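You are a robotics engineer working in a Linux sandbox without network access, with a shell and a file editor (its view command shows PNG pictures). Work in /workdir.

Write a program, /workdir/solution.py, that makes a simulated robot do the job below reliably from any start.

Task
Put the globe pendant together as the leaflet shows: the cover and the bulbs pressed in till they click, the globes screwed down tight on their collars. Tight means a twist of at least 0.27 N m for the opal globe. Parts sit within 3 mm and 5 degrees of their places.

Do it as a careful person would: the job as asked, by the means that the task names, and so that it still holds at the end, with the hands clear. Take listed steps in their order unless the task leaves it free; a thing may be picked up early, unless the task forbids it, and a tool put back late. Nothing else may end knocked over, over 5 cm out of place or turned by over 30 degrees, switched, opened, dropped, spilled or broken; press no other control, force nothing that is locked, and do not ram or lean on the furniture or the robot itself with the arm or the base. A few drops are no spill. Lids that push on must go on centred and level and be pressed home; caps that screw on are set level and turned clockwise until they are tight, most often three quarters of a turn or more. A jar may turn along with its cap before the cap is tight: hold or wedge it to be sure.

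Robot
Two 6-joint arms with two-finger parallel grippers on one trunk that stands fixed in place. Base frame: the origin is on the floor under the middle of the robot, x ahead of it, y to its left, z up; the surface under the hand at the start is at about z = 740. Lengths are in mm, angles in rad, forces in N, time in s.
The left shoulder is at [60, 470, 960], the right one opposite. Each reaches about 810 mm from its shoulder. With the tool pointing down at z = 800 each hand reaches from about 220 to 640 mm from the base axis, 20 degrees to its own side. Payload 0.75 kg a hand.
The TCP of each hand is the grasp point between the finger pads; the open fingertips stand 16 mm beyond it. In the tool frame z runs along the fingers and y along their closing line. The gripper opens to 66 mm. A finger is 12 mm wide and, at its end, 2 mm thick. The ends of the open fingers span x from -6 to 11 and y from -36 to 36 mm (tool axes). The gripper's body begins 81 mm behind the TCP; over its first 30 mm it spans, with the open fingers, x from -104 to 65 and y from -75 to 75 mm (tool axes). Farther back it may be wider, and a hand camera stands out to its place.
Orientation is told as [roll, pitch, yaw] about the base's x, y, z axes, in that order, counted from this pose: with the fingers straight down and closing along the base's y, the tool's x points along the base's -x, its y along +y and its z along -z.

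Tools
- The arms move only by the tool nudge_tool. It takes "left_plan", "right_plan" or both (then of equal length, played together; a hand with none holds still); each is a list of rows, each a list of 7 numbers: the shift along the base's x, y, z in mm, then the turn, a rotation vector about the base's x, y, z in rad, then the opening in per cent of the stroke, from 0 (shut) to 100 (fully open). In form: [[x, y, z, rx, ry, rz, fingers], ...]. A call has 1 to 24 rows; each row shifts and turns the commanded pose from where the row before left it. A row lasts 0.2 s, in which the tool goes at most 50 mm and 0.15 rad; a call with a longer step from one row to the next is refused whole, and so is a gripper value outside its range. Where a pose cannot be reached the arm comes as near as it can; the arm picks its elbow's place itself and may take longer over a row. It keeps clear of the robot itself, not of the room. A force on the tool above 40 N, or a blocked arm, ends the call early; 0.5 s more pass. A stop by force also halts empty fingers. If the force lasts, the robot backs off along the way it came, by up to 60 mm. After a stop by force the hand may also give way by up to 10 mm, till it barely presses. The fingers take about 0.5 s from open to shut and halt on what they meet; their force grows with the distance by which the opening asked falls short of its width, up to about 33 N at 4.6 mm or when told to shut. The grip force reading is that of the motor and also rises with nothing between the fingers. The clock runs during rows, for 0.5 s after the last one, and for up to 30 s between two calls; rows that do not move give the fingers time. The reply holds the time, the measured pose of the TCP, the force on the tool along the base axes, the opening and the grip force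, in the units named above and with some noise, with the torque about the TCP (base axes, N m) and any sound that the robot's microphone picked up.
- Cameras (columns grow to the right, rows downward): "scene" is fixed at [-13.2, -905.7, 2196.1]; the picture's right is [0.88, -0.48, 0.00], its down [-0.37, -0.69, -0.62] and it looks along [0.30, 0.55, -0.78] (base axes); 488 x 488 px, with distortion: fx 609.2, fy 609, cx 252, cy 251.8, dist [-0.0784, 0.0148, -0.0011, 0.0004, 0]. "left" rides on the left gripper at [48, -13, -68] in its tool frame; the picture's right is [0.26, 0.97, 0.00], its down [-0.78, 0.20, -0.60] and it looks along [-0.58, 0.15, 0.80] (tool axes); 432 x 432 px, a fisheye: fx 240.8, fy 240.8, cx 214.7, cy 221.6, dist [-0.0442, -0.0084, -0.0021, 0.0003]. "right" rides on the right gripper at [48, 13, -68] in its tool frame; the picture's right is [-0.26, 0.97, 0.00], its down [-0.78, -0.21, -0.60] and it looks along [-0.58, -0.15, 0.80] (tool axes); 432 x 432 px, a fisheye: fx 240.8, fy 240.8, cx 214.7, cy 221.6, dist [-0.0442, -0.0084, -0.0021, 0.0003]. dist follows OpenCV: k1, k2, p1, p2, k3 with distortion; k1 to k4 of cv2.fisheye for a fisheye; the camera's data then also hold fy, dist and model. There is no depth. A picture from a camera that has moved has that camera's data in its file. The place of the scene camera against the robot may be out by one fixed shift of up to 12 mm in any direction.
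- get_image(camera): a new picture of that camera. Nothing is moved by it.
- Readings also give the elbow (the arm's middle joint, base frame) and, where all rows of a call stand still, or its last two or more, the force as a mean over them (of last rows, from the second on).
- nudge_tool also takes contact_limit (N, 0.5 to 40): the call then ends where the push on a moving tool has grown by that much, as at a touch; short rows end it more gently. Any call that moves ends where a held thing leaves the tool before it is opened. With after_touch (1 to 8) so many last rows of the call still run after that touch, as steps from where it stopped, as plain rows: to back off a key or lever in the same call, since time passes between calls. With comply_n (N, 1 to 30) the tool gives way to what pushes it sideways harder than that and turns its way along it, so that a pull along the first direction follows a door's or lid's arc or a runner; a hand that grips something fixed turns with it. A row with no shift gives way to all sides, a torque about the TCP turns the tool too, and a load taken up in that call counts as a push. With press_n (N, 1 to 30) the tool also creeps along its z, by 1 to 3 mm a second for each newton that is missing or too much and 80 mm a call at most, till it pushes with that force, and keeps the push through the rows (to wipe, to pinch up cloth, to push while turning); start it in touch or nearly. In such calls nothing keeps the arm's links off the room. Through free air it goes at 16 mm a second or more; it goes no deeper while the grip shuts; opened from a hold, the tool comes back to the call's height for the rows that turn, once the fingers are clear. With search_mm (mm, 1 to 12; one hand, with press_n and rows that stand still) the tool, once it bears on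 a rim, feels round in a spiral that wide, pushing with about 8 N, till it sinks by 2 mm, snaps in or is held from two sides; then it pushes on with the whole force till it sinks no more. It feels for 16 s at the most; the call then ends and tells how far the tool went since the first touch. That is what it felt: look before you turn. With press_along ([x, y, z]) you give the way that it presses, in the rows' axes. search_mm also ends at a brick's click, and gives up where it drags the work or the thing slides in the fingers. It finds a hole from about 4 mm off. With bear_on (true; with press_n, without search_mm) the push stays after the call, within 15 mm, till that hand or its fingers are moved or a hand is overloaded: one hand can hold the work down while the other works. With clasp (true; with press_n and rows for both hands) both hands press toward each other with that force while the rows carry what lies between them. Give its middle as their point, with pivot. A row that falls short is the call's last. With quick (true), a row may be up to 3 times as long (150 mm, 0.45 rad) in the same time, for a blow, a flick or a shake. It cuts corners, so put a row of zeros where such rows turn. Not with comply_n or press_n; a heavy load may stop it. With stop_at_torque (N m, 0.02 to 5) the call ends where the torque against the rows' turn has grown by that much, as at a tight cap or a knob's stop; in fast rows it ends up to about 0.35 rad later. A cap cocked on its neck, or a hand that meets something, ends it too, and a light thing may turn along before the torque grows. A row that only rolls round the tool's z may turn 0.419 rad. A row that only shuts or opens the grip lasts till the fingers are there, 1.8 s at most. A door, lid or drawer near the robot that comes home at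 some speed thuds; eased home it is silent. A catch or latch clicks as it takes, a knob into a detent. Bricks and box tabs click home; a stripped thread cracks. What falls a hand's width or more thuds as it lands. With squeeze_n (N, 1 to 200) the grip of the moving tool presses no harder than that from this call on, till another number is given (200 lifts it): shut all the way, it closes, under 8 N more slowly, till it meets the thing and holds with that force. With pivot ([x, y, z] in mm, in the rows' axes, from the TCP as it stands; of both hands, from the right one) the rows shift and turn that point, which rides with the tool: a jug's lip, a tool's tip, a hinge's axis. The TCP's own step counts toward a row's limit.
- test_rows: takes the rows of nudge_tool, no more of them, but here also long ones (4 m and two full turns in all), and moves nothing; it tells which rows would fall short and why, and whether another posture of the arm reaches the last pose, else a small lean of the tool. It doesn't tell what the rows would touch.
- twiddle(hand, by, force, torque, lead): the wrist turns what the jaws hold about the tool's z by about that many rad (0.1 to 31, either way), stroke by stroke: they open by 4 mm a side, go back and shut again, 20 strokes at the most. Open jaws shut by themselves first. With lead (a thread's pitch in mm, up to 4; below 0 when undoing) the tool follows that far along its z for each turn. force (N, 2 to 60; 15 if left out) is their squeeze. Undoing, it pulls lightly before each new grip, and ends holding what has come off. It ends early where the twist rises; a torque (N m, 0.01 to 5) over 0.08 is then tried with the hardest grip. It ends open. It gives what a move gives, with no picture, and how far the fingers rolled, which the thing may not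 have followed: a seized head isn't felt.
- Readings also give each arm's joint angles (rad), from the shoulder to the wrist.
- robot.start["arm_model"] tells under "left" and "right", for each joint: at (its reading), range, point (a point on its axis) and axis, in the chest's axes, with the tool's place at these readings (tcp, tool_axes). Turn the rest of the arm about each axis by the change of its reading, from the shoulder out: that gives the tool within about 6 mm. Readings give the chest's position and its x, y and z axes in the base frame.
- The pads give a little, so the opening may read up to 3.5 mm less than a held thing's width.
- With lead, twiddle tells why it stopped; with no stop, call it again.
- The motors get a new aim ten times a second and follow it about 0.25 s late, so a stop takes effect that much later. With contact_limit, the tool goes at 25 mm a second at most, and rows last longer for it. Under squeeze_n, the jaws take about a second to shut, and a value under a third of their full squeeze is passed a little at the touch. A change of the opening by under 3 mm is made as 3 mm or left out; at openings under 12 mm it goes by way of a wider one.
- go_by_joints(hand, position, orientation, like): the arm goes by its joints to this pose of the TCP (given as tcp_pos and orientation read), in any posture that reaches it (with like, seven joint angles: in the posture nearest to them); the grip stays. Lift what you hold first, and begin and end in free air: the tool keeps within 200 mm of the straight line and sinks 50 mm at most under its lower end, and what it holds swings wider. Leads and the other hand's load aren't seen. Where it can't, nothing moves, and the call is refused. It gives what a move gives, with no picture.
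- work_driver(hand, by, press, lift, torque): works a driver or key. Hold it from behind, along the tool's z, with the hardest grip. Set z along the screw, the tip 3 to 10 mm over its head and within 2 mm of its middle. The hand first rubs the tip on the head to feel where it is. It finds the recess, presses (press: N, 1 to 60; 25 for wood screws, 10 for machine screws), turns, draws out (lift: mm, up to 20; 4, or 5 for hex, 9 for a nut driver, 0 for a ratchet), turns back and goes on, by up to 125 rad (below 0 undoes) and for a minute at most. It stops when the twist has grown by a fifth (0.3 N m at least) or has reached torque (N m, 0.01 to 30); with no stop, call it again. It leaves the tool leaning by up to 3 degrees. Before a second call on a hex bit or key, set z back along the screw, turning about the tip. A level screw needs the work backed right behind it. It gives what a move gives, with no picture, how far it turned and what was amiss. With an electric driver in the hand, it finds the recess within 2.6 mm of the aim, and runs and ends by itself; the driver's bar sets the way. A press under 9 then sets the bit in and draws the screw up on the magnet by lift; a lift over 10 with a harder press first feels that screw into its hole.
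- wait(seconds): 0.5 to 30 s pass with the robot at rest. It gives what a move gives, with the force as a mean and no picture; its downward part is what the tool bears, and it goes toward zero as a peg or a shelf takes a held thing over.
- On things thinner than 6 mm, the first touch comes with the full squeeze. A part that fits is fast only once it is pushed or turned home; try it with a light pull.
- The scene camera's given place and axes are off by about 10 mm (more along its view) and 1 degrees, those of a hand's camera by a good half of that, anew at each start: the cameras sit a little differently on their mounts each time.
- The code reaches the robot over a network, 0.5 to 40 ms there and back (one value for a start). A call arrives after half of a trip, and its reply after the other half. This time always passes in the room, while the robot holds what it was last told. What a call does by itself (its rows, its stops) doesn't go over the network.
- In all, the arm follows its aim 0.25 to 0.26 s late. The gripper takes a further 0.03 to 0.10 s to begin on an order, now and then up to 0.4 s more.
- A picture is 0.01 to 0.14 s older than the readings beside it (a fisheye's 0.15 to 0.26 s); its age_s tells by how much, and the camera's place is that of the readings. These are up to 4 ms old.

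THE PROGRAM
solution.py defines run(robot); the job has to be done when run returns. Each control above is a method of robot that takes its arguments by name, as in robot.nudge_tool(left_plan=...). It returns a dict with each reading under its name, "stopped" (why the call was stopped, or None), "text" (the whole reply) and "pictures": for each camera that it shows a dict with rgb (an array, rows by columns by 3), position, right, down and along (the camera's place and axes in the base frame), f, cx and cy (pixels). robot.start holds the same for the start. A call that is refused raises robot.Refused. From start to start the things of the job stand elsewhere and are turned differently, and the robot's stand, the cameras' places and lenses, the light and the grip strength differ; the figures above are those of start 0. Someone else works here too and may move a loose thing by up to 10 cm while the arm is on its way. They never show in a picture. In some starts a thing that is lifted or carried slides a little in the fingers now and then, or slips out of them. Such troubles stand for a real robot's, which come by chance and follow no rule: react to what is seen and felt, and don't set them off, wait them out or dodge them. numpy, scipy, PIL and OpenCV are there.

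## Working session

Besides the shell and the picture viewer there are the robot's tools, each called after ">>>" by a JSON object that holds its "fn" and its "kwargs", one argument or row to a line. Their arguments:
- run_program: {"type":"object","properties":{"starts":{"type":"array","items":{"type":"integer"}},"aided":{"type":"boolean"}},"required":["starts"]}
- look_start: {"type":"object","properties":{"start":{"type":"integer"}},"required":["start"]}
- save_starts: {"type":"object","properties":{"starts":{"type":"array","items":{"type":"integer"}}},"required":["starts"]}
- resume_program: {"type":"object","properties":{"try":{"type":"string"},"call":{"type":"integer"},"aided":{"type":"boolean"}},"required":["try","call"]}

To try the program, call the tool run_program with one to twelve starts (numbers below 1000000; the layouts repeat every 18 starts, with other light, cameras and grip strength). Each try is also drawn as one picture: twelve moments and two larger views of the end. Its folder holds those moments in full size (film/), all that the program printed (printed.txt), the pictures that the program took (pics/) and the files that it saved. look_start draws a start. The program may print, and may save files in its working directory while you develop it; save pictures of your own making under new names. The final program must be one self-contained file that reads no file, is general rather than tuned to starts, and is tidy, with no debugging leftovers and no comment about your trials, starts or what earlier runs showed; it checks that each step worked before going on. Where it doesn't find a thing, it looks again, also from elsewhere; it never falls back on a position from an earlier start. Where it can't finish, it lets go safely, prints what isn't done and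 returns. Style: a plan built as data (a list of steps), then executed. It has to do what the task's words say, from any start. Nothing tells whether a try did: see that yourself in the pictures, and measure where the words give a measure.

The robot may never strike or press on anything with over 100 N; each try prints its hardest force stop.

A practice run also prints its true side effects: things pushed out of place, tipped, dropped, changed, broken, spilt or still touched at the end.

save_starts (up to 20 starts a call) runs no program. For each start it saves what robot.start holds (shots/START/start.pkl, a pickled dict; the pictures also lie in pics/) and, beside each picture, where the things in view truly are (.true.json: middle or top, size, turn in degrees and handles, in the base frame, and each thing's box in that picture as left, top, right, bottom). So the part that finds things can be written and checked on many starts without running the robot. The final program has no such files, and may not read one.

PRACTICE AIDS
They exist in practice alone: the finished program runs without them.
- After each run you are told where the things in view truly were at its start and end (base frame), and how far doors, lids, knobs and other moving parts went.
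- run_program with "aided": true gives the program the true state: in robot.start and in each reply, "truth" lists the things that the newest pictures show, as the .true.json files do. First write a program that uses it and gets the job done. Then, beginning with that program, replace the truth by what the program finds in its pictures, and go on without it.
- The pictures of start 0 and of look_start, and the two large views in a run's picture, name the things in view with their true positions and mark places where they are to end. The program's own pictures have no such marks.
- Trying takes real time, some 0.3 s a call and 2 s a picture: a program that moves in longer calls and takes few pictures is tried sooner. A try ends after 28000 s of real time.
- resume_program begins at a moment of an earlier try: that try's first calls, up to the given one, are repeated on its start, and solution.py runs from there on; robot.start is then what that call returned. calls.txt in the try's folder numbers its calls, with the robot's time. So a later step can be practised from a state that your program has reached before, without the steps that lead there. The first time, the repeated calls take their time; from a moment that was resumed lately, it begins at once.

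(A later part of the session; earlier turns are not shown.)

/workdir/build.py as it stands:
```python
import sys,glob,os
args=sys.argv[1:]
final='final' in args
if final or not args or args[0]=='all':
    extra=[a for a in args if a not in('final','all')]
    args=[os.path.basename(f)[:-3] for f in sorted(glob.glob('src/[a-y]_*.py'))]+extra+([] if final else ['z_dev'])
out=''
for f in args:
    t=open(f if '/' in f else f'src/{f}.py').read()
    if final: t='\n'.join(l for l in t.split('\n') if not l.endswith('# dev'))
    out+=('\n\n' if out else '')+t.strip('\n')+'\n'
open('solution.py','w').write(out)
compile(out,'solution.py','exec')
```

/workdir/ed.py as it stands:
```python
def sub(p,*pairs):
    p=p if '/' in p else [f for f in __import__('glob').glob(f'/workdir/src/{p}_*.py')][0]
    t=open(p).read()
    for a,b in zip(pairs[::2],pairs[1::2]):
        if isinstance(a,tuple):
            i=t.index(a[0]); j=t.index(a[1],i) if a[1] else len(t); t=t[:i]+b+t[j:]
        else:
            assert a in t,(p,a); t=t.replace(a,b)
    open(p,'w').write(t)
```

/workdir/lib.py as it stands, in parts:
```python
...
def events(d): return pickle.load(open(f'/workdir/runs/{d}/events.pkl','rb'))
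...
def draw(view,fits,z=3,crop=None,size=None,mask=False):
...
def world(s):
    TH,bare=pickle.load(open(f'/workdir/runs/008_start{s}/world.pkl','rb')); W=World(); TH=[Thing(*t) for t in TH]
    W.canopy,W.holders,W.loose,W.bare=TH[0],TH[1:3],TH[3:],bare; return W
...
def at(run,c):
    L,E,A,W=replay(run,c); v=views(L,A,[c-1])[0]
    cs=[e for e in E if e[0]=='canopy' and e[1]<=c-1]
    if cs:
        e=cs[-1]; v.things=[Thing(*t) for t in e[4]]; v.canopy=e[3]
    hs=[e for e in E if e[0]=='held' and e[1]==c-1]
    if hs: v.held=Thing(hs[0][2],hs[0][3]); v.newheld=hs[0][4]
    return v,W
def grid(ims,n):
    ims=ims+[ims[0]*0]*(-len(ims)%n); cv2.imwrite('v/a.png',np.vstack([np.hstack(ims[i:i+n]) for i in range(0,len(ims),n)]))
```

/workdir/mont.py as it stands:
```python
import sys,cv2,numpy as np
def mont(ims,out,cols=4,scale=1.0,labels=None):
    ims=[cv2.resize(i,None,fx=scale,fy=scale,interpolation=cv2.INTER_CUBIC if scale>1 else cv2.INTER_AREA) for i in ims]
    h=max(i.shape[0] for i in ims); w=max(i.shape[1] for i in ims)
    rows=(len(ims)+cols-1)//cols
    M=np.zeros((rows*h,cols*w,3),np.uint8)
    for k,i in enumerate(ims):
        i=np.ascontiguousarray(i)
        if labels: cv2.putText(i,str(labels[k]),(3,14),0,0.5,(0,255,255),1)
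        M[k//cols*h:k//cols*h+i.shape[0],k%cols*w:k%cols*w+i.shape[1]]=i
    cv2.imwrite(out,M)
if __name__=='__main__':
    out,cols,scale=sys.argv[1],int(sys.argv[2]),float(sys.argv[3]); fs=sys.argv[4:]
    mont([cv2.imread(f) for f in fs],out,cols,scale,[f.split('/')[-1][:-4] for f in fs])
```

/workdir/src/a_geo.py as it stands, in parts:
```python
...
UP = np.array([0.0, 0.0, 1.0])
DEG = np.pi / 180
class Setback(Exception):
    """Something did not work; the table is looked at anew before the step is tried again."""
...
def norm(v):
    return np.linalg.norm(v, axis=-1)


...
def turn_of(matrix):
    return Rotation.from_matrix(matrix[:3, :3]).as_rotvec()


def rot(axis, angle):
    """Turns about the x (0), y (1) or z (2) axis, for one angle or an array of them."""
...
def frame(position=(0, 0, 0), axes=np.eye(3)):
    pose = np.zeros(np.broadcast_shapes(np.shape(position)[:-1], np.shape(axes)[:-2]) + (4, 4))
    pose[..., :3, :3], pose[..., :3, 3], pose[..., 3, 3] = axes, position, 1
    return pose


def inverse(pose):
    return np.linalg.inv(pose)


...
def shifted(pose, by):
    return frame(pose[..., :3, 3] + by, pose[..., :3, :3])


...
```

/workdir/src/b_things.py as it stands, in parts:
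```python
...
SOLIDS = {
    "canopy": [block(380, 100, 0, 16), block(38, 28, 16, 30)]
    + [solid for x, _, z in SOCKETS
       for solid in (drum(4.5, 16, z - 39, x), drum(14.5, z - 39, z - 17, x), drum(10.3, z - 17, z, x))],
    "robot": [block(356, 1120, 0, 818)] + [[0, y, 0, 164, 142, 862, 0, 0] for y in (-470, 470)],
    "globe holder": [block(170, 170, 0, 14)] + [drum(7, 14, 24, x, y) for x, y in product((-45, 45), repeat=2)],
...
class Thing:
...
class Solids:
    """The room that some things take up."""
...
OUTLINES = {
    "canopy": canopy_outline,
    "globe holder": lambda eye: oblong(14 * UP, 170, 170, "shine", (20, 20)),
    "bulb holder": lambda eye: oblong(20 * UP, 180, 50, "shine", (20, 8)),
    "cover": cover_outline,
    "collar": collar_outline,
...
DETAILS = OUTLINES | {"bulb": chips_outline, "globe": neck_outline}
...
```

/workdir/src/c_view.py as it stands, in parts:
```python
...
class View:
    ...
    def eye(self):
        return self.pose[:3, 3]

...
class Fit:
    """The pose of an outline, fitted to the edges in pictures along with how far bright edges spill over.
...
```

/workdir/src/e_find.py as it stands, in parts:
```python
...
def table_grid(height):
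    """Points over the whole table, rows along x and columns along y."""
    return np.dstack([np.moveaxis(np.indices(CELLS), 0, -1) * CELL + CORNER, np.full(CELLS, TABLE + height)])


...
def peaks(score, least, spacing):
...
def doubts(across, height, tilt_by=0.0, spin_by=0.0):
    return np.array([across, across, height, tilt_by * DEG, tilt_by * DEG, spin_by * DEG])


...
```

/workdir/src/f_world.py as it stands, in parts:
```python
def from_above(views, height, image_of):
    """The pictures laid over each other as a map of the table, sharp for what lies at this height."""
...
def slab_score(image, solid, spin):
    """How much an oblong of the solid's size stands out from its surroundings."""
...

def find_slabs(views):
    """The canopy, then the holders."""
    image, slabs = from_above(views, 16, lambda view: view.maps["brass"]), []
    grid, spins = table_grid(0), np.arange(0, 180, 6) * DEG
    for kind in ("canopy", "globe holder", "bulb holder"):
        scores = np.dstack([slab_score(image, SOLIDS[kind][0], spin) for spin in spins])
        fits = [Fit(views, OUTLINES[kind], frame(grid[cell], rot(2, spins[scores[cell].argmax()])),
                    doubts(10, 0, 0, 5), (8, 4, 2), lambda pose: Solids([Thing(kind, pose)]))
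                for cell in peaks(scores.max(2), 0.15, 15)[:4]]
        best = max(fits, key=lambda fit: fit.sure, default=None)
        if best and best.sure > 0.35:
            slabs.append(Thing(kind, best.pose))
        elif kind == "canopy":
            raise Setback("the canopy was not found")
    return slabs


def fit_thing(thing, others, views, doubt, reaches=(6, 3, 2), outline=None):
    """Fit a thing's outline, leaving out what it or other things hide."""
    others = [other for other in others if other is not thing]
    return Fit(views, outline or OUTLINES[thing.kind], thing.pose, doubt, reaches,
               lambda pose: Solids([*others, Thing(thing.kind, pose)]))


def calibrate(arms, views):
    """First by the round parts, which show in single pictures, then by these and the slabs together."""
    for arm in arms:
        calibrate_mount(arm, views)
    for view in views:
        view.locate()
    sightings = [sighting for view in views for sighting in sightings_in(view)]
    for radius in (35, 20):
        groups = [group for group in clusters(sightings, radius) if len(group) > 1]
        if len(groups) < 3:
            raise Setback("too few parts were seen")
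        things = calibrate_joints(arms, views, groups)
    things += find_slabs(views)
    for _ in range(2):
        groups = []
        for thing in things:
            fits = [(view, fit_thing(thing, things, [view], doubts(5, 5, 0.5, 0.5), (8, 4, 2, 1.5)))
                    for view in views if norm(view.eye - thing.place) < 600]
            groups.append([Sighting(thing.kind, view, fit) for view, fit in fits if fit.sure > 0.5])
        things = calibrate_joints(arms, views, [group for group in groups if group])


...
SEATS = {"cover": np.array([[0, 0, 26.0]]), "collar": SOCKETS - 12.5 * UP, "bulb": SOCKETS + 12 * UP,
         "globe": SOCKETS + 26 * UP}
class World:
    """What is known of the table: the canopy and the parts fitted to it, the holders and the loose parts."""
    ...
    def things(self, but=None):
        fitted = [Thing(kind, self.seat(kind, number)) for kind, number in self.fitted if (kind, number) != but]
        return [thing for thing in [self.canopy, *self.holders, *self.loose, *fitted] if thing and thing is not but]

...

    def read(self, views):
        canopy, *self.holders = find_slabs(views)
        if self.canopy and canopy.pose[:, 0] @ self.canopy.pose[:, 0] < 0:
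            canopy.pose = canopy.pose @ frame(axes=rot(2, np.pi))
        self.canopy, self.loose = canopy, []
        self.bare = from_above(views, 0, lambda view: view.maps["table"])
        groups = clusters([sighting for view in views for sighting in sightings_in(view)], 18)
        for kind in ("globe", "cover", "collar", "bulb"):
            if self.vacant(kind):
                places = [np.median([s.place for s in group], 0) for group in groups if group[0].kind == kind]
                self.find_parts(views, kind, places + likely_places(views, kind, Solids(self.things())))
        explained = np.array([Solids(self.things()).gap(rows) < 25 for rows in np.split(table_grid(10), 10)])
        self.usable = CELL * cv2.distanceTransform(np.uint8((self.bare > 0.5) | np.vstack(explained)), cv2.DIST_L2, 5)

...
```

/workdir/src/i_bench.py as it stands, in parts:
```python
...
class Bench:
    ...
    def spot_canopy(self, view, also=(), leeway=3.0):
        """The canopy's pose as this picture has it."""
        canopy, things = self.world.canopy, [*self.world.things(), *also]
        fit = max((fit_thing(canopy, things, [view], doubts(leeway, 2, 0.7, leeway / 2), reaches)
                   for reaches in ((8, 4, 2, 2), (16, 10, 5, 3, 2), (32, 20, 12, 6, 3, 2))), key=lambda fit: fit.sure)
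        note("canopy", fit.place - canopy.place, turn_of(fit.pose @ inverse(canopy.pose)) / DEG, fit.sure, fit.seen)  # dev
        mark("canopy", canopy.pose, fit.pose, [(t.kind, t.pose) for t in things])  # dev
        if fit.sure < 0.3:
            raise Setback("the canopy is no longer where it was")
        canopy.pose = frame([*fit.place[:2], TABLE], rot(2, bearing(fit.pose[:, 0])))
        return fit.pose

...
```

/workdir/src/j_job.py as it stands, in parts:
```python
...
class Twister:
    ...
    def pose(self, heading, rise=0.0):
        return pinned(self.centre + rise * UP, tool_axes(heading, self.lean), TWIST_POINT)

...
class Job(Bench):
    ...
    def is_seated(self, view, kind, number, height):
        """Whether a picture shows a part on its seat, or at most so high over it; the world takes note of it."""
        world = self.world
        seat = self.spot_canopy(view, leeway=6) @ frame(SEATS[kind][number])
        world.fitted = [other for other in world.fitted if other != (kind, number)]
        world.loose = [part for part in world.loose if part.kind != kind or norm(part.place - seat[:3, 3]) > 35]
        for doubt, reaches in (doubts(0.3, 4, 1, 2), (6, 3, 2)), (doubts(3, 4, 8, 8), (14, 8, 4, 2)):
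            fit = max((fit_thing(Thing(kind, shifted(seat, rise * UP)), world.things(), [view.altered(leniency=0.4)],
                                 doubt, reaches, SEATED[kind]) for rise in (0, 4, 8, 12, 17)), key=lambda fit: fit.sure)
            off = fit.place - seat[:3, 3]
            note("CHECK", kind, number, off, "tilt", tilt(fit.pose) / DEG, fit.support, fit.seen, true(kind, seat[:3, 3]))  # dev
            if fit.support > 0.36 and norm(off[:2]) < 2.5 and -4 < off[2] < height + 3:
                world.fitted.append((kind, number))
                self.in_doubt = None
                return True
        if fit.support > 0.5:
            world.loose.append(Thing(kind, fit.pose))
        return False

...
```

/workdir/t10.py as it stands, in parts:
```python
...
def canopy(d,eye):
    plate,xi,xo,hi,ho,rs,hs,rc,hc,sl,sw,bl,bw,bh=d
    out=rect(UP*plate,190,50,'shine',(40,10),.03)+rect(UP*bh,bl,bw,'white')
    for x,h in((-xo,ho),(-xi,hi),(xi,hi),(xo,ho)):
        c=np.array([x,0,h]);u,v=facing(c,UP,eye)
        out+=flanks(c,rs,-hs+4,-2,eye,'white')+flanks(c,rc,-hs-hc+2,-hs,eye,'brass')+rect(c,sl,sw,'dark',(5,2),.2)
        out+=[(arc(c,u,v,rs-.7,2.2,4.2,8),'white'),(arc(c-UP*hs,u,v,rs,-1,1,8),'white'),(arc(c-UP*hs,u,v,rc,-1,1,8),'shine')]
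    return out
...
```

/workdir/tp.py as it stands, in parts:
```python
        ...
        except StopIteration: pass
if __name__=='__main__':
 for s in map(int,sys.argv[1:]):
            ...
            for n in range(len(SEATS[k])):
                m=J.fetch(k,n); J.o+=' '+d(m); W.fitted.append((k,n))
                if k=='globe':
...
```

```bash
cd /workdir && cat src/b_things.py | sed -n 1,215p
```

```text
# ------------------------------------------------------------------------------------------- shapes of things

TABLE = 740.0
SOCKETS = np.array([[-150.0, 0, 92], [150, 0, 92], [-60, 0, 127], [60, 0, 127]])
CHIPS = (2.6, 7.6, 12.6)


def block(length, width, low, high):
    return [0, 0, (low + high) / 2, length / 2, width / 2, (high - low) / 2, 0, 0]


def drum(radius, low, high, x=0, y=0):
    return [x, y, (low + high) / 2, 0, 0, (high - low) / 2, radius, 0]


def ball(radius):
    return [0, 0, 0, 0, 0, 0, 0, radius]


SOLIDS = {
    "canopy": [block(380, 100, 0, 16), block(38, 28, 16, 30)]
    + [solid for x, _, z in SOCKETS
       for solid in (drum(4.5, 16, z - 39, x), drum(14.5, z - 39, z - 17, x), drum(10.3, z - 17, z, x))],
    "robot": [block(356, 1120, 0, 818)] + [[0, y, 0, 164, 142, 862, 0, 0] for y in (-470, 470)],
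    "globe holder": [block(170, 170, 0, 14)] + [drum(7, 14, 24, x, y) for x, y in product((-45, 45), repeat=2)],
    "bulb holder": [block(180, 50, 0, 20)],
    "cover": [block(46, 36, -10, 10)],
    "collar": [drum(21, -4.5, 4.5)],
    "bulb": [block(11, 4, -21, -13), drum(7.5, -13, 21)],
    "globe": [ball(30), drum(15, -34, -24)],
}
FOOT = {"cover": 10.0, "collar": 4.5, "bulb": 21.0, "globe": 34.0}
WIDTHS = {"cover": (46, 36, 20), "collar": (42,), "bulb": (15,), "globe": (60,)}


@dataclass(eq=False)
class Thing:
    kind: str
    pose: np.ndarray
    sure: float = 1.0
    inspected: bool = False
    parkings: int = 0

    @property
    def place(self):
        return self.pose[:3, 3]

    @property
    def axis(self):
        return self.pose[:3, 2]


class Solids:
    """The room that some things take up."""

    def __init__(self, things):
        self.sizes = np.array([solid[3:] for t in things for solid in SOLIDS[t.kind]], np.float32).reshape(-1, 5)
        self.frames = np.array([inverse(t.pose @ frame(solid[:3])) for t in things for solid in SOLIDS[t.kind]],
                               np.float32).reshape(-1, 4, 4)

    def gaps(self, points, chosen=slice(None)):
        sizes, frames = self.sizes[chosen].T[..., None], self.frames[chosen]
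        x, y, z = np.abs(np.swapaxes(frames[:, :3, :3] @ np.float32(points.T) + frames[:, :3, 3:], 0, 1)) - sizes[:3]
        side = np.hypot(np.maximum(x, 0), np.maximum(y, 0)) + np.minimum(np.maximum(x, y), 0) - sizes[3]
        return np.hypot(np.maximum(side, 0), np.maximum(z, 0)) + np.minimum(np.maximum(side, z), 0) - sizes[4]

    def gap(self, points, most=70.0):
        """How far each point is from the nearest solid; below zero inside one."""
        flat = np.reshape(points, (-1, 3))
        middle = (flat.min(0) + flat.max(0)) / 2
        near = self.gaps(middle[None])[:, 0] < norm(flat - middle).max() + most
        return self.gaps(flat, near).min(0, initial=most).reshape(np.shape(points)[:-1])

    def hides(self, points, eye, margin=-0.25):
        way, gone, hidden = unit(eye - points), np.full(len(points), 2.0), np.zeros(len(points), bool)
        for _ in range(12):
            gap = self.gap(points + way * np.minimum(gone, norm(eye - points))[:, None], 25)
            hidden |= gap < margin
            gone += np.maximum(gap, 0) + 2.5
        return hidden


# An outline is a list of (curve, material) pairs: seen from the eye, the material lies on the curve's left.

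def arc(centre, u, v, radius, first=0.0, last=2 * np.pi, count=12):
    angles = first + (last - first) * (np.arange(count)[:, None] + 0.5) / count
    return centre + radius * (np.cos(angles) * u + np.sin(angles) * v)


def line(a, b, count=8):
    return np.linspace(a, b, count + 2)[1:-1]


def facing(eye):
    """Level unit vectors: the one toward the eye and the one that it sees pointing right."""
    u = unit(eye * [1, 1, 0])
    return u, np.cross(UP, u)


def flanks(eye, radius, low, high, material, count=6, centre=np.zeros(3)):
    u, v = facing(eye - centre)
    near = min(radius / norm((eye - centre)[:2]), 1)
    right, left = (centre + radius * (near * u + side * np.sqrt(1 - near * near) * v) for side in (1, -1))
    return [(line(right + low * UP, right + high * UP, count), material),
            (line(left + high * UP, left + low * UP, count), material)]


def oblong(centre, length, width, material, counts=(10, 8)):
    corners = centre + np.array([[-1, -1, 0], [1, -1, 0], [1, 1, 0], [-1, 1, 0]]) * [length / 2, width / 2, 0]
    return [(line(corners[k], corners[(k + 1) % 4], counts[k % 2]), material) for k in range(4)]


def box_outline(eye, solid, top, side, ridge=None, count=10):
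    """A box's rim and, from low down, the ridges where its top meets its sides; each has its own material."""
    centre, half, curves = np.array(solid[:3]), np.array(solid[3:6]), []
    faces = [(normal, normal @ unit(eye - centre - normal * half)) for normal in (*np.eye(3), *-np.eye(3))]
    for (front, front_shown), (back, back_shown) in product(faces, faces):
        middle, along = centre + (front + back) * half, np.cross(front, back) * half
        if front @ back == 0 and front_shown > 0 >= back_shown:
            curves.append((line(middle - along, middle + along, count), top if middle[2] > centre[2] else side))
        elif ridge and front[2] > 0 == back[2] and front_shown > 0 and back_shown > 0.5:
            curves.append((line(middle - along, middle + along, count), ridge))
    return curves


def drum_outline(eye, radius, low, high, material, counts):
    """The two flanks, the bottom and the top."""
    top = (1.7, 4.58) if eye[2] > high else (1.44, -1.44)
    bottom = (-1.44, 1.44) if eye[2] > low else (4.58, 1.7)
    return flanks(eye, radius, low, high, material, counts[0]) + [
        (arc(z * UP, *facing(eye), radius, *span, counts[1]), material) for z, span in ((low, bottom), (high, top))]


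def rim(eye, centre, radii, count):
    """The edge of a ball, which may be flattened, from its right over its top."""
    eye = (eye - centre) / radii
    toward, right, sine = unit(eye), facing(eye)[1], min(1 / norm(eye), 0.99)
    return centre + radii * arc(sine * toward, right, np.cross(toward, right), np.sqrt(1 - sine ** 2), count=count)


def canopy_outline(eye):
    curves = oblong(16 * UP, 378.5, 98.5, "shine", (40, 12))
    curves += box_outline(eye, block(37.6, 27.6, 16, 29.8), "white", "sooty")
    for top in SOCKETS:
        u, v = facing(eye - top)
        curves += flanks(eye, 10.2, -14, -1, "white", 8, top) + flanks(eye, 14, -39, -17, "brass", 10, top)
        curves += oblong(top, 13, 5.8, "dark", (8, 3)) + flanks(eye, 4, 22 - top[2], 50 - top[2], "warm", 5, top)
        curves += [(arc(top, u, v, 9.3, 2.2, 4.2, 8), "white"), (arc(top - 17 * UP, u, v, 10.2, -1, 1, 8), "white")]
    return curves


def cover_outline(eye):
    return box_outline(eye, SOLIDS["cover"][0], "sooty" if unit(eye)[2] > 0.42 else "white", "dark", "shine")


def collar_outline(eye):
    u, v = facing(eye)
    return [(arc(4.5 * UP, u, v, 21, count=48), "shine"), (arc(4.5 * UP, u, -v, 11.1, count=28), "shine")]


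def bulb_outline(eye):
    return drum_outline(eye, 7.5, -13, 17, "pale", (14, 10))[:3] + [(rim(eye, 17 * UP, (7.5, 7.5, 4), 24)[:12], "pale")]


def globe_outline(eye):
    return [(rim(eye, 0, 30, 60), "white")]


def band_outline(eye):
    """A collar's outer side, which stands out even where its top looks like the canopy behind it."""
    u, v = facing(eye)
    return [(arc(4.5 * UP, u, v, 21, -1.3, 1.3, 24), "shine"), (arc(-4.5 * UP, u, v, 21, -1.2, 1.2, 24), "sooty"),
            (arc(4.5 * UP, u, v, 21, 1.3, 5, 16), "shine")]


def chips_outline(eye):
    """A bulb with the edge of its white band, those of its chips that face the eye, and what shows of its base."""
    curves = bulb_outline(eye) + [(arc(-1.3 * UP, *facing(eye), 7.5, -1.1, 1.1, 10), "warm")]
    for out, z in product(rot(2, np.arange(4) * np.pi / 2)[:, 0], CHIPS):
        if out @ unit(eye - 7.7 * out) > 0.35:
            chip = frame(7.7 * out + z * UP, np.column_stack([np.cross(UP, out), UP, out]))
            curves += [(apply(chip, curve), material) for curve, material in oblong(0, 3.8, 3.5, "warm", (2, 2))[1::2]]
    for curve, material in box_outline(eye, SOLIDS["bulb"][0], "plain", "plain", count=6):
        rays = eye - curve
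        shown = (norm((curve + rays * (-13 - curve[:, 2:]) / rays[:, 2:])[:, :2]) > 8.5) | (eye[2] < -13)
        if (shown := shown & (curve[:, 2] < -13.5)).sum() > 1:
            curves.append((curve[shown], material))
    return curves


def beside_globe(points, eye):
    """Which points a globe at the origin does not hide."""
    rays = unit(eye - points)
    return norm(points - rays * np.minimum(np.sum(points * rays, 1), 0)[:, None]) > 30.5


def neck_outline(eye):
    """A globe with as much of its neck as shows."""
    neck = [curve[beside_globe(curve, eye)] for curve, _ in drum_outline(eye, 15, -34.6, -26.3, "", (6, 24))[:3]]
    return globe_outline(eye) + [(curve, "warm") for curve in neck if len(curve) > 1]


OUTLINES = {
    "canopy": canopy_outline,
    "globe holder": lambda eye: oblong(14 * UP, 170, 170, "shine", (20, 20)),
    "bulb holder": lambda eye: oblong(20 * UP, 180, 50, "shine", (20, 8)),
    "cover": cover_outline,
    "collar": collar_outline,
    "bulb": bulb_outline,
    "globe": globe_outline,
}
DETAILS = OUTLINES | {"bulb": chips_outline, "globe": neck_outline}
SEATED = DETAILS | {"collar": band_outline}

# Sections through a finger in the tool's axes: z, least and most x, inner and outer y from the pad.
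```

```bash
cd /workdir && sed -n '/^class Fit/,$p' src/c_view.py; cat ta.py; grep -n "^def " lib.py; sed -n '/^def replay/,/^def moved/p' lib.py
```

```text
class Fit:
    """The pose of an outline, fitted to the edges in pictures along with how far bright edges spill over.

    doubt is how far the pose may be from the guess (three shifts, three turns), reaches how many pixels wide each
    round looks for edges. seen is the share of the outline that is in view, support the share of that on an edge.
    """
    STEP = 0.5

    def __init__(self, views, outline, guess, doubt, reaches=(6, 3, 2), solids=None):
        self.outline, self.solids, self.pose = outline, solids, guess
        self.views = views  # dev
        leash, change = np.maximum(np.r_[doubt, 0.25], 1e-5) ** -2.0, np.zeros(7)
        for reach in reaches:
            self.marks = []  # dev
            rows = [self.search(view, reach) for view in views]
            miss, slopes, strength, shown = (np.concatenate(column) for column in zip(*rows))
            change[6] = 0
            for width in np.geomspace(reach, max(0.6, reach / 4), 6):
                weight = strength / (1 + (miss / width) ** 2) ** 2
                firmness = slopes.T @ (slopes * weight[:, None]) + np.diag(leash)
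                step = -np.linalg.solve(firmness, slopes.T @ (weight * miss) + leash * change)
                change, miss = change + step, miss + slopes @ step
            self.pose = varied(guess, change)
        self.place = self.pose[:3, 3]
        self.hits = int(np.sum((np.abs(miss) < 1.0) & (strength > 0.25)))
        self.seen = float(shown.mean())
        self.support = self.hits / max(shown.sum(), 1)
        self.sure = self.hits / (shown.sum() + 25)
        self.equations = np.column_stack([slopes[:, 6], slopes[:, :6], miss - change[6] * slopes[:, 6]])
        self.equations *= np.sqrt(weight)[:, None]
        self.state, self.miss, self.firmness, self.bloom = shown * 1 + ((np.abs(miss) < 1.0) & (strength > 0.25)), miss, firmness, change[6]  # dev

    def search(self, view, reach):
        """For each point of the outline: how far it is off its edge, how that varies with the pose, the edge's
        strength, and whether it is in view."""
        curves = self.outline(apply(inverse(self.pose), view.eye))
        points = apply(self.pose, np.concatenate([curve for curve, _ in curves]))
        onward = np.concatenate([np.gradient(curve, axis=0) for curve, _ in curves]) @ self.pose[:3, :3].T
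        materials = np.repeat([material for _, material in curves], [len(curve) for curve, _ in curves])
        pixels = view.project(points)
        self.marks.append(pixels)  # dev
        normals = unit((view.project(points + 0.01 * onward) - pixels)[:, ::-1] * [-1, 1])
        motions = np.array([*(np.broadcast_to(e, points.shape) for e in np.eye(3)),
                            *(np.cross(e, points - self.pose[:3, 3]) for e in np.eye(3))])
        slopes = np.sum((view.project(points + 1e-4 * motions) - pixels) * normals, 2) / 1e-4
        offsets = np.arange(-reach - 2.5, reach + 2.51, self.STEP)
        grid = pixels[:, None] + offsets[:, None] * normals[:, None]
        colour, clear = view.sample(view.colour, grid) ** 2.2, view.sample(view.clear, grid) > 0.99
        inside = np.zeros(grid.shape[:2])
        for material in set(materials):
            inside[materials == material] = view.sample(view.maps[material], grid[materials == material])
        edge = norm(colour[:, 5:-3] - colour[:, 3:-5]) + 0.5 * norm(colour[:, 6:-2] - colour[:, 2:-6])
        contrast = edge / 2.2 / (colour[:, 4:-4].mean(2) + 0.01) ** 0.55
        proper = ramp(inside[:, :-8] - inside[:, 8:], -view.leniency, 0.35) * clear[:, :-8] * clear[:, 8:]
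        score = (np.sqrt(contrast) * proper * np.exp(-0.5 * (offsets[4:-4] / (1.2 * reach)) ** 2))[:, 1:-1]
        score *= (edge[:, 1:-1] >= edge[:, :-2]) & (edge[:, 1:-1] > edge[:, 2:])
        n, k = np.arange(len(points)), score.argmax(1) + 1
        before, peak, after = edge[n, k - 1], edge[n, k], edge[n, k + 1]
        fine = np.clip(0.5 * (after - before) / np.maximum(2 * peak - before - after, 1e-6), -0.5, 0.5)
        shown = clear[:, len(offsets) // 2 - 4] & clear[:, len(offsets) // 2 + 4]
        if self.solids and shown.any():
            shown[shown] = ~self.solids(self.pose).hides(points[shown], view.eye)
        strength = ramp(contrast[n, k], 0.04, 0.25) * proper[n, k] * (score[n, k - 1] > 0) * shown
        spill = np.tanh(2 * np.log((colour[n, k].mean(1) + 0.01) / (colour[n, k + 8].mean(1) + 0.01)))
        return -(offsets[k + 4] + fine * self.STEP), np.column_stack([*slopes, spill]), strength, shown
from lib import *
ims=[]
for a in sys.argv[1:]:
    run,c=a.split(':'); c=int(c); run=run.replace('_','_start')
    v,W=at(run,c); e=[e for e in events(run) if e[0]=='aim' and e[1]==c-1][0]; kind,n=e[2:4]
    can=Thing('canopy',v.canopy); f=fit_thing(can,v.things[1:],[v],doubts(3,2,.7,1.5),(8,4,2,2))
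    w=v.altered(pose=v.arm.mount(),clear=v.lens,leniency=.4); g=Fit([w],DETAILS[kind],v.newheld,doubts(2,2,2,2),(10,5,3,2)); g.views=[v]
    im=draw(v,[f,g],4); p=(v.project(apply(v.canopy,SEATS[kind][n]))+v.project((v.arm.pose@v.newheld)[:3,3]))/2
    r={'cover':130,'bulb':70,'collar':100,'globe':130}[kind]
    ims.append(cv2.resize(cv2.getRectSubPix(im,(8*r,8*r),tuple(map(float,p*4))),(750,750),interpolation=cv2.INTER_AREA)); print(a,round(f.sure,2),f.place,turn_of(f.pose@inverse(W.canopy.pose))/DEG,round(g.support,2),g.hits,g.place,tilt(v.arm.pose@g.pose)//DEG)
grid(ims,2)
3:def note(*a): pass
4:def mark(*a): pass
5:def true(*a): return ''
11:def load(d): return pickle.load(open(f'/workdir/runs/{d}/log.pkl','rb'))
12:def events(d): return pickle.load(open(f'/workdir/runs/{d}/events.pkl','rb'))
13:def pics(L):
17:def truths(L):
25:def arms(L): return {h:Arm(Fake(L[0][2]),h) for h in HANDS}
26:def views(L,A,sel=None):
32:def draw(view,fits,z=3,crop=None,size=None,mask=False):
51:def align(P,Q):
55:def tnear(TR,kind,p): return min([t for t in TR if KIND.get(t['name'])==kind],key=lambda t:norm(np.array(t['centre'][:2])-p[:2]))
56:def surveyed(s):
60:def world(s):
63:def moved(d):
70:def replay(d):
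75:def crop(v,p,mm,size):
78:def replay(d,call=0):
84:def at(run,c):
92:def grid(ims,n):
def replay(d):
    L=load(d); E=events(d); A=arms(L); w=[e for e in E if e[0]=='world'][0]
    for a,e in zip(A.values(),w[2]): a.errors=e
    W=World(); TH=[Thing(*t) for t in w[3]]; W.canopy=TH[0]; W.holders=[t for t in TH if 'holder' in t.kind]; W.loose=[t for t in TH if t.kind in FOOT]; W.bare=w[4]
    return L,E,A,W
def crop(v,p,mm,size):
    r=v.focal[0]*mm/norm(p-v.eye); c=v.project(p); M=np.array([[2*r/size,0,c[0]-r],[0,2*r/size,c[1]-r]])
    return cv2.warpAffine(v.rgb[...,::-1].copy(),M,(size,size),flags=cv2.INTER_CUBIC|cv2.WARP_INVERSE_MAP)
def replay(d,call=0):
    L=load(d); E=events(d); A=arms(L); ws=[e for e in E if e[0]=='world']; w=([e for e in ws if e[1]<=call] or ws[:1])[-1]
    for a,e in zip(A.values(),w[2]): a.errors=e
    W=World(); TH=[Thing(*t) for t in w[3]]; W.canopy=TH[0]; W.holders=[t for t in TH if 'holder' in t.kind]; W.fitted=list(w[5]) if len(w)>5 else []
    W.loose=[t for t in TH[:len(TH)-len(W.fitted)] if t.kind in FOOT]; W.bare=w[4]
    return L,E,A,W
def at(run,c):
    L,E,A,W=replay(run,c); v=views(L,A,[c-1])[0]
    cs=[e for e in E if e[0]=='canopy' and e[1]<=c-1]
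    if cs:
        e=cs[-1]; v.things=[Thing(*t) for t in e[4]]; v.canopy=e[3]
    hs=[e for e in E if e[0]=='held' and e[1]==c-1]
    if hs: v.held=Thing(hs[0][2],hs[0][3]); v.newheld=hs[0][4]
    return v,W
def grid(ims,n):
    ims=ims+[ims[0]*0]*(-len(ims)%n); cv2.imwrite('v/a.png',np.vstack([np.hstack(ims[i:i+n]) for i in range(0,len(ims),n)]))
```

```bash
cd /workdir && cat > tc.py <<'EOF'
from lib import *
ims=[]
for a in sys.argv[1:]:
    run,c=a.split(':'); c=int(c); run=run.replace('_','_start')
    v,W=at(run,c)
    can=Thing('canopy',v.canopy); f=fit_thing(can,v.things[1:],[v],doubts(.01,.01,.01,.01),(2,))
    ims.append(cv2.resize(draw(v,[f],3),(560,560),interpolation=cv2.INTER_AREA)); print(a,round(f.sure,2))
    del v,W
grid(ims,3)
EOF
python3 tc.py 019_1:2006 019_0:1694 019_0:1701 019_0:1066 019_1:2185 019_0:1511
```

```text
019_1:2006 0.29
019_0:1694 0.45
019_0:1701 0.45
019_0:1066 0.54
019_1:2185 0.37
019_0:1511 0.43
```

View /workdir/v/a.png

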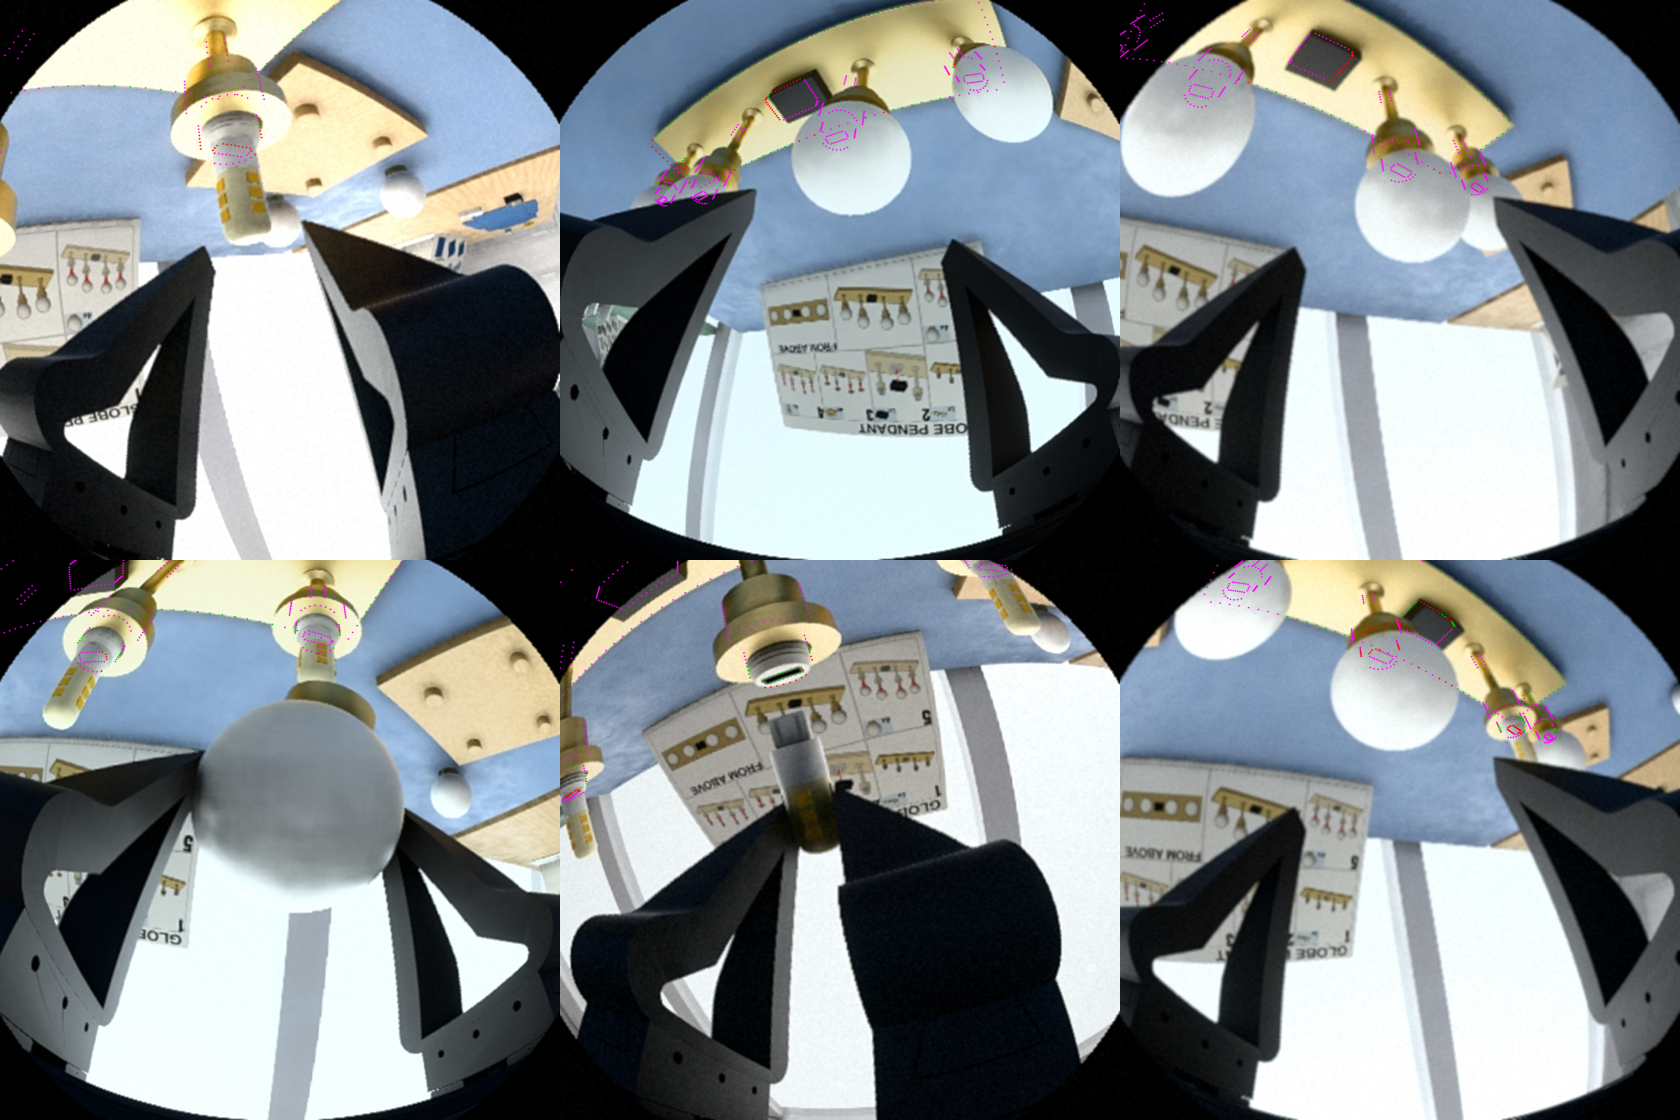

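```bash
cd /workdir && grep -n "fitted" src/*.py | cut -c1-170; cat src/g_close.py; cat th2.py
```

```text
src/c_view.py:93:    """The pose of an outline, fitted to the edges in pictures along with how far bright edges spill over.
src/f_world.py:100:    """What is known of the table: the canopy and the parts fitted to it, the holders and the loose parts."""
src/f_world.py:103:        self.canopy, self.holders, self.loose, self.fitted = None, [], [], []
src/f_world.py:110:        return [number for number in range(len(SEATS[kind])) if (kind, number) not in self.fitted]
src/f_world.py:113:        fitted = [Thing(kind, self.seat(kind, number)) for kind, number in self.fitted if (kind, number) != but]
src/f_world.py:114:        return [thing for thing in [self.canopy, *self.holders, *self.loose, *fitted] if thing and thing is not but]
src/i_bench.py:63:        mark("world", [a.errors.copy() for a in self.arms], [(t.kind, t.pose, t.sure) for t in self.world.things()], self.world.bare, list(self.world.fi
src/j_job.py:212:        world.fitted = [other for other in world.fitted if other != (kind, number)]
src/j_job.py:220:                world.fitted.append((kind, number))
src/j_job.py:246:        if (kind, number) in self.world.fitted:
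src/j_job.py:263:        self.world.fitted.append((kind, number))
# ------------------------------------------------------------------------------------------ parts from close by

def evidence(view, solids, material, points):
    """What a picture shows at some points, and whether it can see them."""
    return view.shows(material, points), view.sees(points) & ~solids.hides(points, view.eye)


def orient_bulb(pose, views, solids):
    """Which end has the white band, where the chips run, and which way the flat base stands; and how clear that is."""
    def contrast(material, first, second):
        total = 0.0
        for view in views:
            values, seen = evidence(view, solids, material, apply(pose, [*first, *second]))
            total += np.mean(np.subtract(*np.split(values, 2)) * np.logical_and(*np.split(seen, 2)))
        return total

    if tilt(pose) > 45 * DEG and contrast("plain", [15 * UP, 17 * UP], [-7 * UP, -9 * UP]) > 0:
        pose = pose @ frame(8 * UP, rot(0, np.pi))
    angles, wave = np.arange(0, 360, 5) * DEG, 0
    for view, z in product(views, CHIPS):
        outs = rot(2, angles)[..., 0]
        points = apply(pose, 7.6 * outs + z * UP)
        values, seen = evidence(view, solids, "warm", points)
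        square = ramp(np.sum(outs @ pose[:3, :3].T * unit(view.eye - points), 1), 0.2, 0.45)
        wave += np.sum(ramp(values, 1.1, 2.2) * seen * square * np.exp(4j * angles))
    pose = pose @ frame(axes=rot(2, np.angle(wave) / 4))
    ends = np.array([[x, 0, z] for x in (-4.7, 4.7) for z in (-20.3, -19, -17.5)])
    lead = contrast("plain", ends, ends[:, [1, 0, 2]])
    return pose @ frame(axes=rot(2, (lead < 0) * np.pi / 2)), abs(lead) / 0.5


def orient_globe(pose, views, solids):
    """Where on a globe the pictures agree on brass that is not just background; and how clear that is."""
    heights = np.linspace(-1, 1, 1500)
    ways = rot(2, 2.39996 * np.arange(1500))[..., 0] * np.sqrt(1 - heights[:, None] ** 2) + np.outer(heights, UP)
    centre, votes = pose[:3, 3], np.zeros(len(ways))
    for view in views:
        eye, points = view.eye - centre, centre + 34.3 * ways
        warmth, seen = evidence(view, solids, "warm", points)
        across = ways - np.outer(ways @ unit(eye), unit(eye))
        unlike = sum(np.abs(view.shows(m, points) - view.shows(m, centre + 42 * unit(across))) for m in ("warm", "shine"))
        vote = np.where(norm(np.cross(unit(points - view.eye), eye)) < 30, 3 * ramp(warmth, 0.75, 1.15) - 2,
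                        (1.5 + 1.5 * ramp(unlike, 0.2, 0.6)) * ramp(warmth, 0.45, 0.85) - 2)
        votes += vote * seen * beside_globe(33 * ways, eye) * 150 / norm(eye)
    angles = np.arccos(np.clip(ways @ ways.T, -1, 1)) / DEG
    score = (ramp(angles, 27, 22) * (0.3 + 0.7 * ramp(angles, 10, 16))) @ votes
    air_under_it = min(solids.gap(centre - 27 * UP), centre[2] - 27 - TABLE)
    score[0] += 5 + np.clip(15 * (air_under_it - 3.3), -60, 60)
    score[1:][heights[1:] < -0.55] = -np.inf  # at rest a globe stands on its neck or lies on its side
    best = score.argmax()
    return frame(centre, axes_along(-ways[best])), (score[best] - score[angles[best] > 30].max()) / 5


def study(part, things, views):
    """A bulb's or globe's whole pose from several pictures, and how clear it is: 1 is clear enough."""
    doubt = doubts(4, 2, 3, 10) if part.kind == "bulb" else doubts(4, 3)
    views = [view.altered(leniency=float(part.kind == "bulb")) for view in views]
    fits = [(view, fit_thing(part, things, [view], doubt, (8, 5, 3, 2))) for view in views]
    fits = [(view, fit) for view, fit in fits if fit.sure > 0.3]
    if not fits:
        raise Setback(f"a {part.kind} is no longer where it was")
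    place = np.average([fit.place for _, fit in fits], 0, [norm(view.eye - fit.place) ** -3 for view, fit in fits])
    views = [view.altered(pose=shifted(view.pose, place - fit.place)) for view, fit in fits]
    others = [thing for thing in things if thing is not part]
    pose = fit_thing(Thing(part.kind, frame(place, part.pose[:3, :3])), others, views, doubt).pose
    pose, clearness = {"bulb": orient_bulb, "globe": orient_globe}[part.kind](pose, views, Solids(others))
    fit = fit_thing(Thing(part.kind, pose), others, views, doubts(2, 2, 6, 6), (4, 3, 2), DETAILS[part.kind])
    study.fit = fit  # dev
    return fit.pose, clearness
from lib import *
kind=sys.argv[1]; res={}
for run in sys.argv[2:]:
    run=run.replace('_','_start'); L,E,A,W=replay(run); last=-99
    for e in E:
        if e[0]=='held' and e[2]==kind:
            v=views(L,A,[e[1]])[0]
            first=e[1]-last>7; last=e[1]
            if first: P={l:e[3] for l in (.4,1,3)}; print()
            s='%s %4d'%(run[9:],e[1]+1)
            for l in P:
                w=[v.altered(pose=v.arm.mount(),clear=v.lens,leniency=l)]
                doubt=np.r_[1.5,.5,1.5,(1.5+3*np.abs(P[l][:3,2])*(kind=='bulb'))*DEG]
                f=max((Fit(w,DETAILS[kind],P[l],doubt,r) for r in ((3,2),(10,5,3,2))),key=lambda f:f.sure)
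                d=inverse(P[l])@f.pose
                s+=' | %s %s %.2f'%(apply(d,-FOOT[kind]*UP)+FOOT[kind]*UP,turn_of(d)/DEG,f.support); P[l]=f.pose
                if not first: res.setdefault(l,[]).append([norm(apply(d,-FOOT[kind]*UP)[:2]),abs(d[2,3]),tilt(d)/DEG,abs(turn_of(d)[2]/DEG),f.support])
            print(s)
np.set_printoptions(precision=2)
for l in res: print(l,np.mean(res[l],0),np.max(res[l],0),np.min(res[l],0)[-1])
```

```bash
cd /workdir && python3 - <<'EOF'
from ed import sub
sub('f', ('def find_slabs(views):','def fit_thing('), '',
'things += find_slabs(views)', 'things += World().find_slabs(views)',
'''    """What is known of the table: the canopy and the parts fitted to it, the holders and the loose parts."""
''','''    """What is known of the table: the canopy and the parts fitted to it, the holders and the loose parts.

    fitted tells for each filled seat, given by the part's kind and the seat's number, how high the part stands over it.
    """
''',
'= None, [], [], []', '= None, [], [], {}',
'''        fitted = [Thing(kind, self.seat(kind, number)) for kind, number in self.fitted if (kind, number) != but]
''','''        fitted = [Thing(key[0], shifted(self.seat(*key), rise * UP)) for key, rise in self.fitted.items() if key != but]
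''',
('    def read(self, views):','        self.bare = from_above'), '''    def fit_canopy(self, views, guess, doubt, reaches, others=()):
        """Fit the canopy's outline together with those of the parts on it."""
        parts = [Thing("canopy", np.eye(4))] + [Thing(kind, frame(SEATS[kind][number] + rise * UP))
                                                for (kind, number), rise in self.fitted.items()]

        def outline(eye):
            return [(curve + part.place, material)
                    for part in parts for curve, material in MOUNTED[part.kind](eye - part.place)]

        return Fit(views, outline, guess, doubt, reaches,
                   lambda pose: Solids([*others, *(Thing(part.kind, pose @ part.pose) for part in parts)]))

    def fit_slab(self, kind, views, guess):
        if kind != "canopy":
            return fit_thing(Thing(kind, guess), [], views, doubts(10, 0, 0, 5), (8, 4, 2))
        if self.canopy and guess[:, 0] @ self.canopy.pose[:, 0] < 0:
            guess = guess @ frame(axes=rot(2, np.pi))
        return self.fit_canopy(views, guess, doubts(10, 0, 0, 5), (8, 4, 2))

    def find_slabs(self, views):
        """The canopy, then the holders."""
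        image, slabs = from_above(views, 16, lambda view: view.maps["brass"]), []
        grid, spins = table_grid(0), np.arange(0, 180, 6) * DEG
        for kind in ("canopy", "globe holder", "bulb holder"):
            scores = np.dstack([slab_score(image, SOLIDS[kind][0], spin) for spin in spins])
            guesses = [frame(grid[cell], rot(2, spins[scores[cell].argmax()]))
                       for cell in peaks(scores.max(2), 0.15, 15)[:4]]
            guesses += [thing.pose for thing in self.things() if thing.kind == kind]
            best = max((self.fit_slab(kind, views, guess) for guess in guesses), key=lambda fit: fit.sure, default=None)
            if best and best.sure > 0.35:
                slabs.append(Thing(kind, best.pose, best.sure))
            elif kind == "canopy":
                raise Setback("the canopy was not found")
        return slabs

    def read(self, views):
        (self.canopy, *self.holders), self.loose = self.find_slabs(views), []
''')
sub('b','SEATED = DETAILS | {"collar": band_outline}','MOUNTED = OUTLINES | {"collar": band_outline}\nSEATED = DETAILS | {"collar": band_outline}')
sub('i','''        canopy, things = self.world.canopy, [*self.world.things(), *also]
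        fit = max((fit_thing(canopy, things, [view], doubts(leeway, 2, 0.7, leeway / 2), reaches)
''','''        canopy, things = self.world.canopy, [*self.world.holders, *self.world.loose, *also]
        fit = max((self.world.fit_canopy([view], canopy.pose, doubts(leeway, 2, 0.7, leeway / 2), reaches, things)
''','[(t.kind, t.pose) for t in things])  # dev','[(t.kind, t.pose) for t in things], dict(self.world.fitted))  # dev')
sub('j','''        seat = self.spot_canopy(view, leeway=6) @ frame(SEATS[kind][number])
        world.fitted = [other for other in world.fitted if other != (kind, number)]
''','''        world.fitted.pop((kind, number), None)
        seat = self.spot_canopy(view, [Thing(kind, world.seat(kind, number))], 6) @ frame(SEATS[kind][number])
''','''                world.fitted.append((kind, number))
''','''                world.fitted[kind, number] = np.clip(off[2], 0, height)
''','''        self.world.fitted.append((kind, number))
        self.in_doubt = (kind, number)
''','''        self.world.fitted[kind, number], self.in_doubt = height, (kind, number)
''')
sub('./tp.py','W.fitted.append((k,n))','W.fitted[k,n]=0')
sub('./lib.py','W.fitted=list(w[5]) if len(w)>5 else []','W.fitted=dict.fromkeys(w[5],0) if len(w)>5 else {}')
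EOF
python3 build.py all; cat > tc.py <<'EOF'
from lib import *
def canopy_at(run,c,leeway=6):
    v,W=at(run,c); e=[e for e in events(run) if e[0]=='canopy' and e[1]==c-1][0]
    W.canopy=Thing('canopy',e[2]); things=v.things
    if len(e)>5: W.fitted=e[5]
    else:
        W.fitted={}; things=[]
        for t in v.things[1:]:
            ks=[(t.kind,n) for n in range(len(SEATS.get(t.kind,[]))) if norm(W.seat(t.kind,n)[:3,3]-t.place)<.01]
            if ks: W.fitted[ks[0]]=0
            else: things.append(t)
        if not hasattr(v,'held'):
            k=min(W.fitted,key=lambda k:norm(W.seat(*k)[:3,3]-v.arm.pose[:3,3])); W.fitted.pop(k); things.append(Thing(k[0],W.seat(*k)))
    t=time.time()
    f=max((W.fit_canopy([v],W.canopy.pose,doubts(leeway,2,.7,leeway/2),r,things) for r in ((8, 4, 2, 2), (16, 10, 5, 3, 2), (32, 20, 12, 6, 3, 2))),key=lambda f:f.sure)
    print(run,c,'sure %.2f support %.2f'%(f.sure,f.support),f.place-W.canopy.place,turn_of(f.pose@inverse(W.canopy.pose))/DEG,'old',e[3][:3,3]-W.canopy.place,'%.1fs'%(time.time()-t))
    return v,f
if __name__=='__main__':
    ims=[]
    for a in sys.argv[1:]:
        run,c=a.split(':'); v,f=canopy_at(run.replace('_','_start'),int(c))
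        ims.append(cv2.resize(draw(v,[f],3)[:900],(750,520),interpolation=cv2.INTER_AREA)); del v,f
    grid(ims,2)
EOF
python3 tc.py 019_1:2006 019_0:1694 019_0:1701 019_0:1066 019_1:2185 019_0:1511
```

```text
019_start1 2006 sure 0.44 support 0.53 [-0.9 -0.7 -1.7] [-0.5 -0.5  0.4] old [-2.3 -2.2 -0.2] 0.2s
019_start0 1694 sure 0.66 support 0.71 [-4.8  3.9 -0.5] [-0.1 -0.1  0.2] old [-5.7 -7.4 -0.2] 0.4s
019_start0 1701 sure 0.66 support 0.72 [ 0.8 11.5 -0.6] [-0.1  0.1 -0.5] old [0.5 9.5 0. ] 0.4s
019_start0 1066 sure 0.51 support 0.57 [-0.2 -0.2 -0.1] [-0.3  0.  -0.3] old [ 0.2 -0.1 -0.2] 0.3s
019_start1 2185 sure 0.49 support 0.56 [ 0.3  0.6 -2.2] [-0.2 -0.3 -0.7] old [-0.8  0.4 -1.7] 0.3s
019_start0 1511 sure 0.56 support 0.60 [-7.9 -3.5 -1. ] [-0.  -0.1 -2.4] old [-8.5 -7.  -0.1] 0.3s
```

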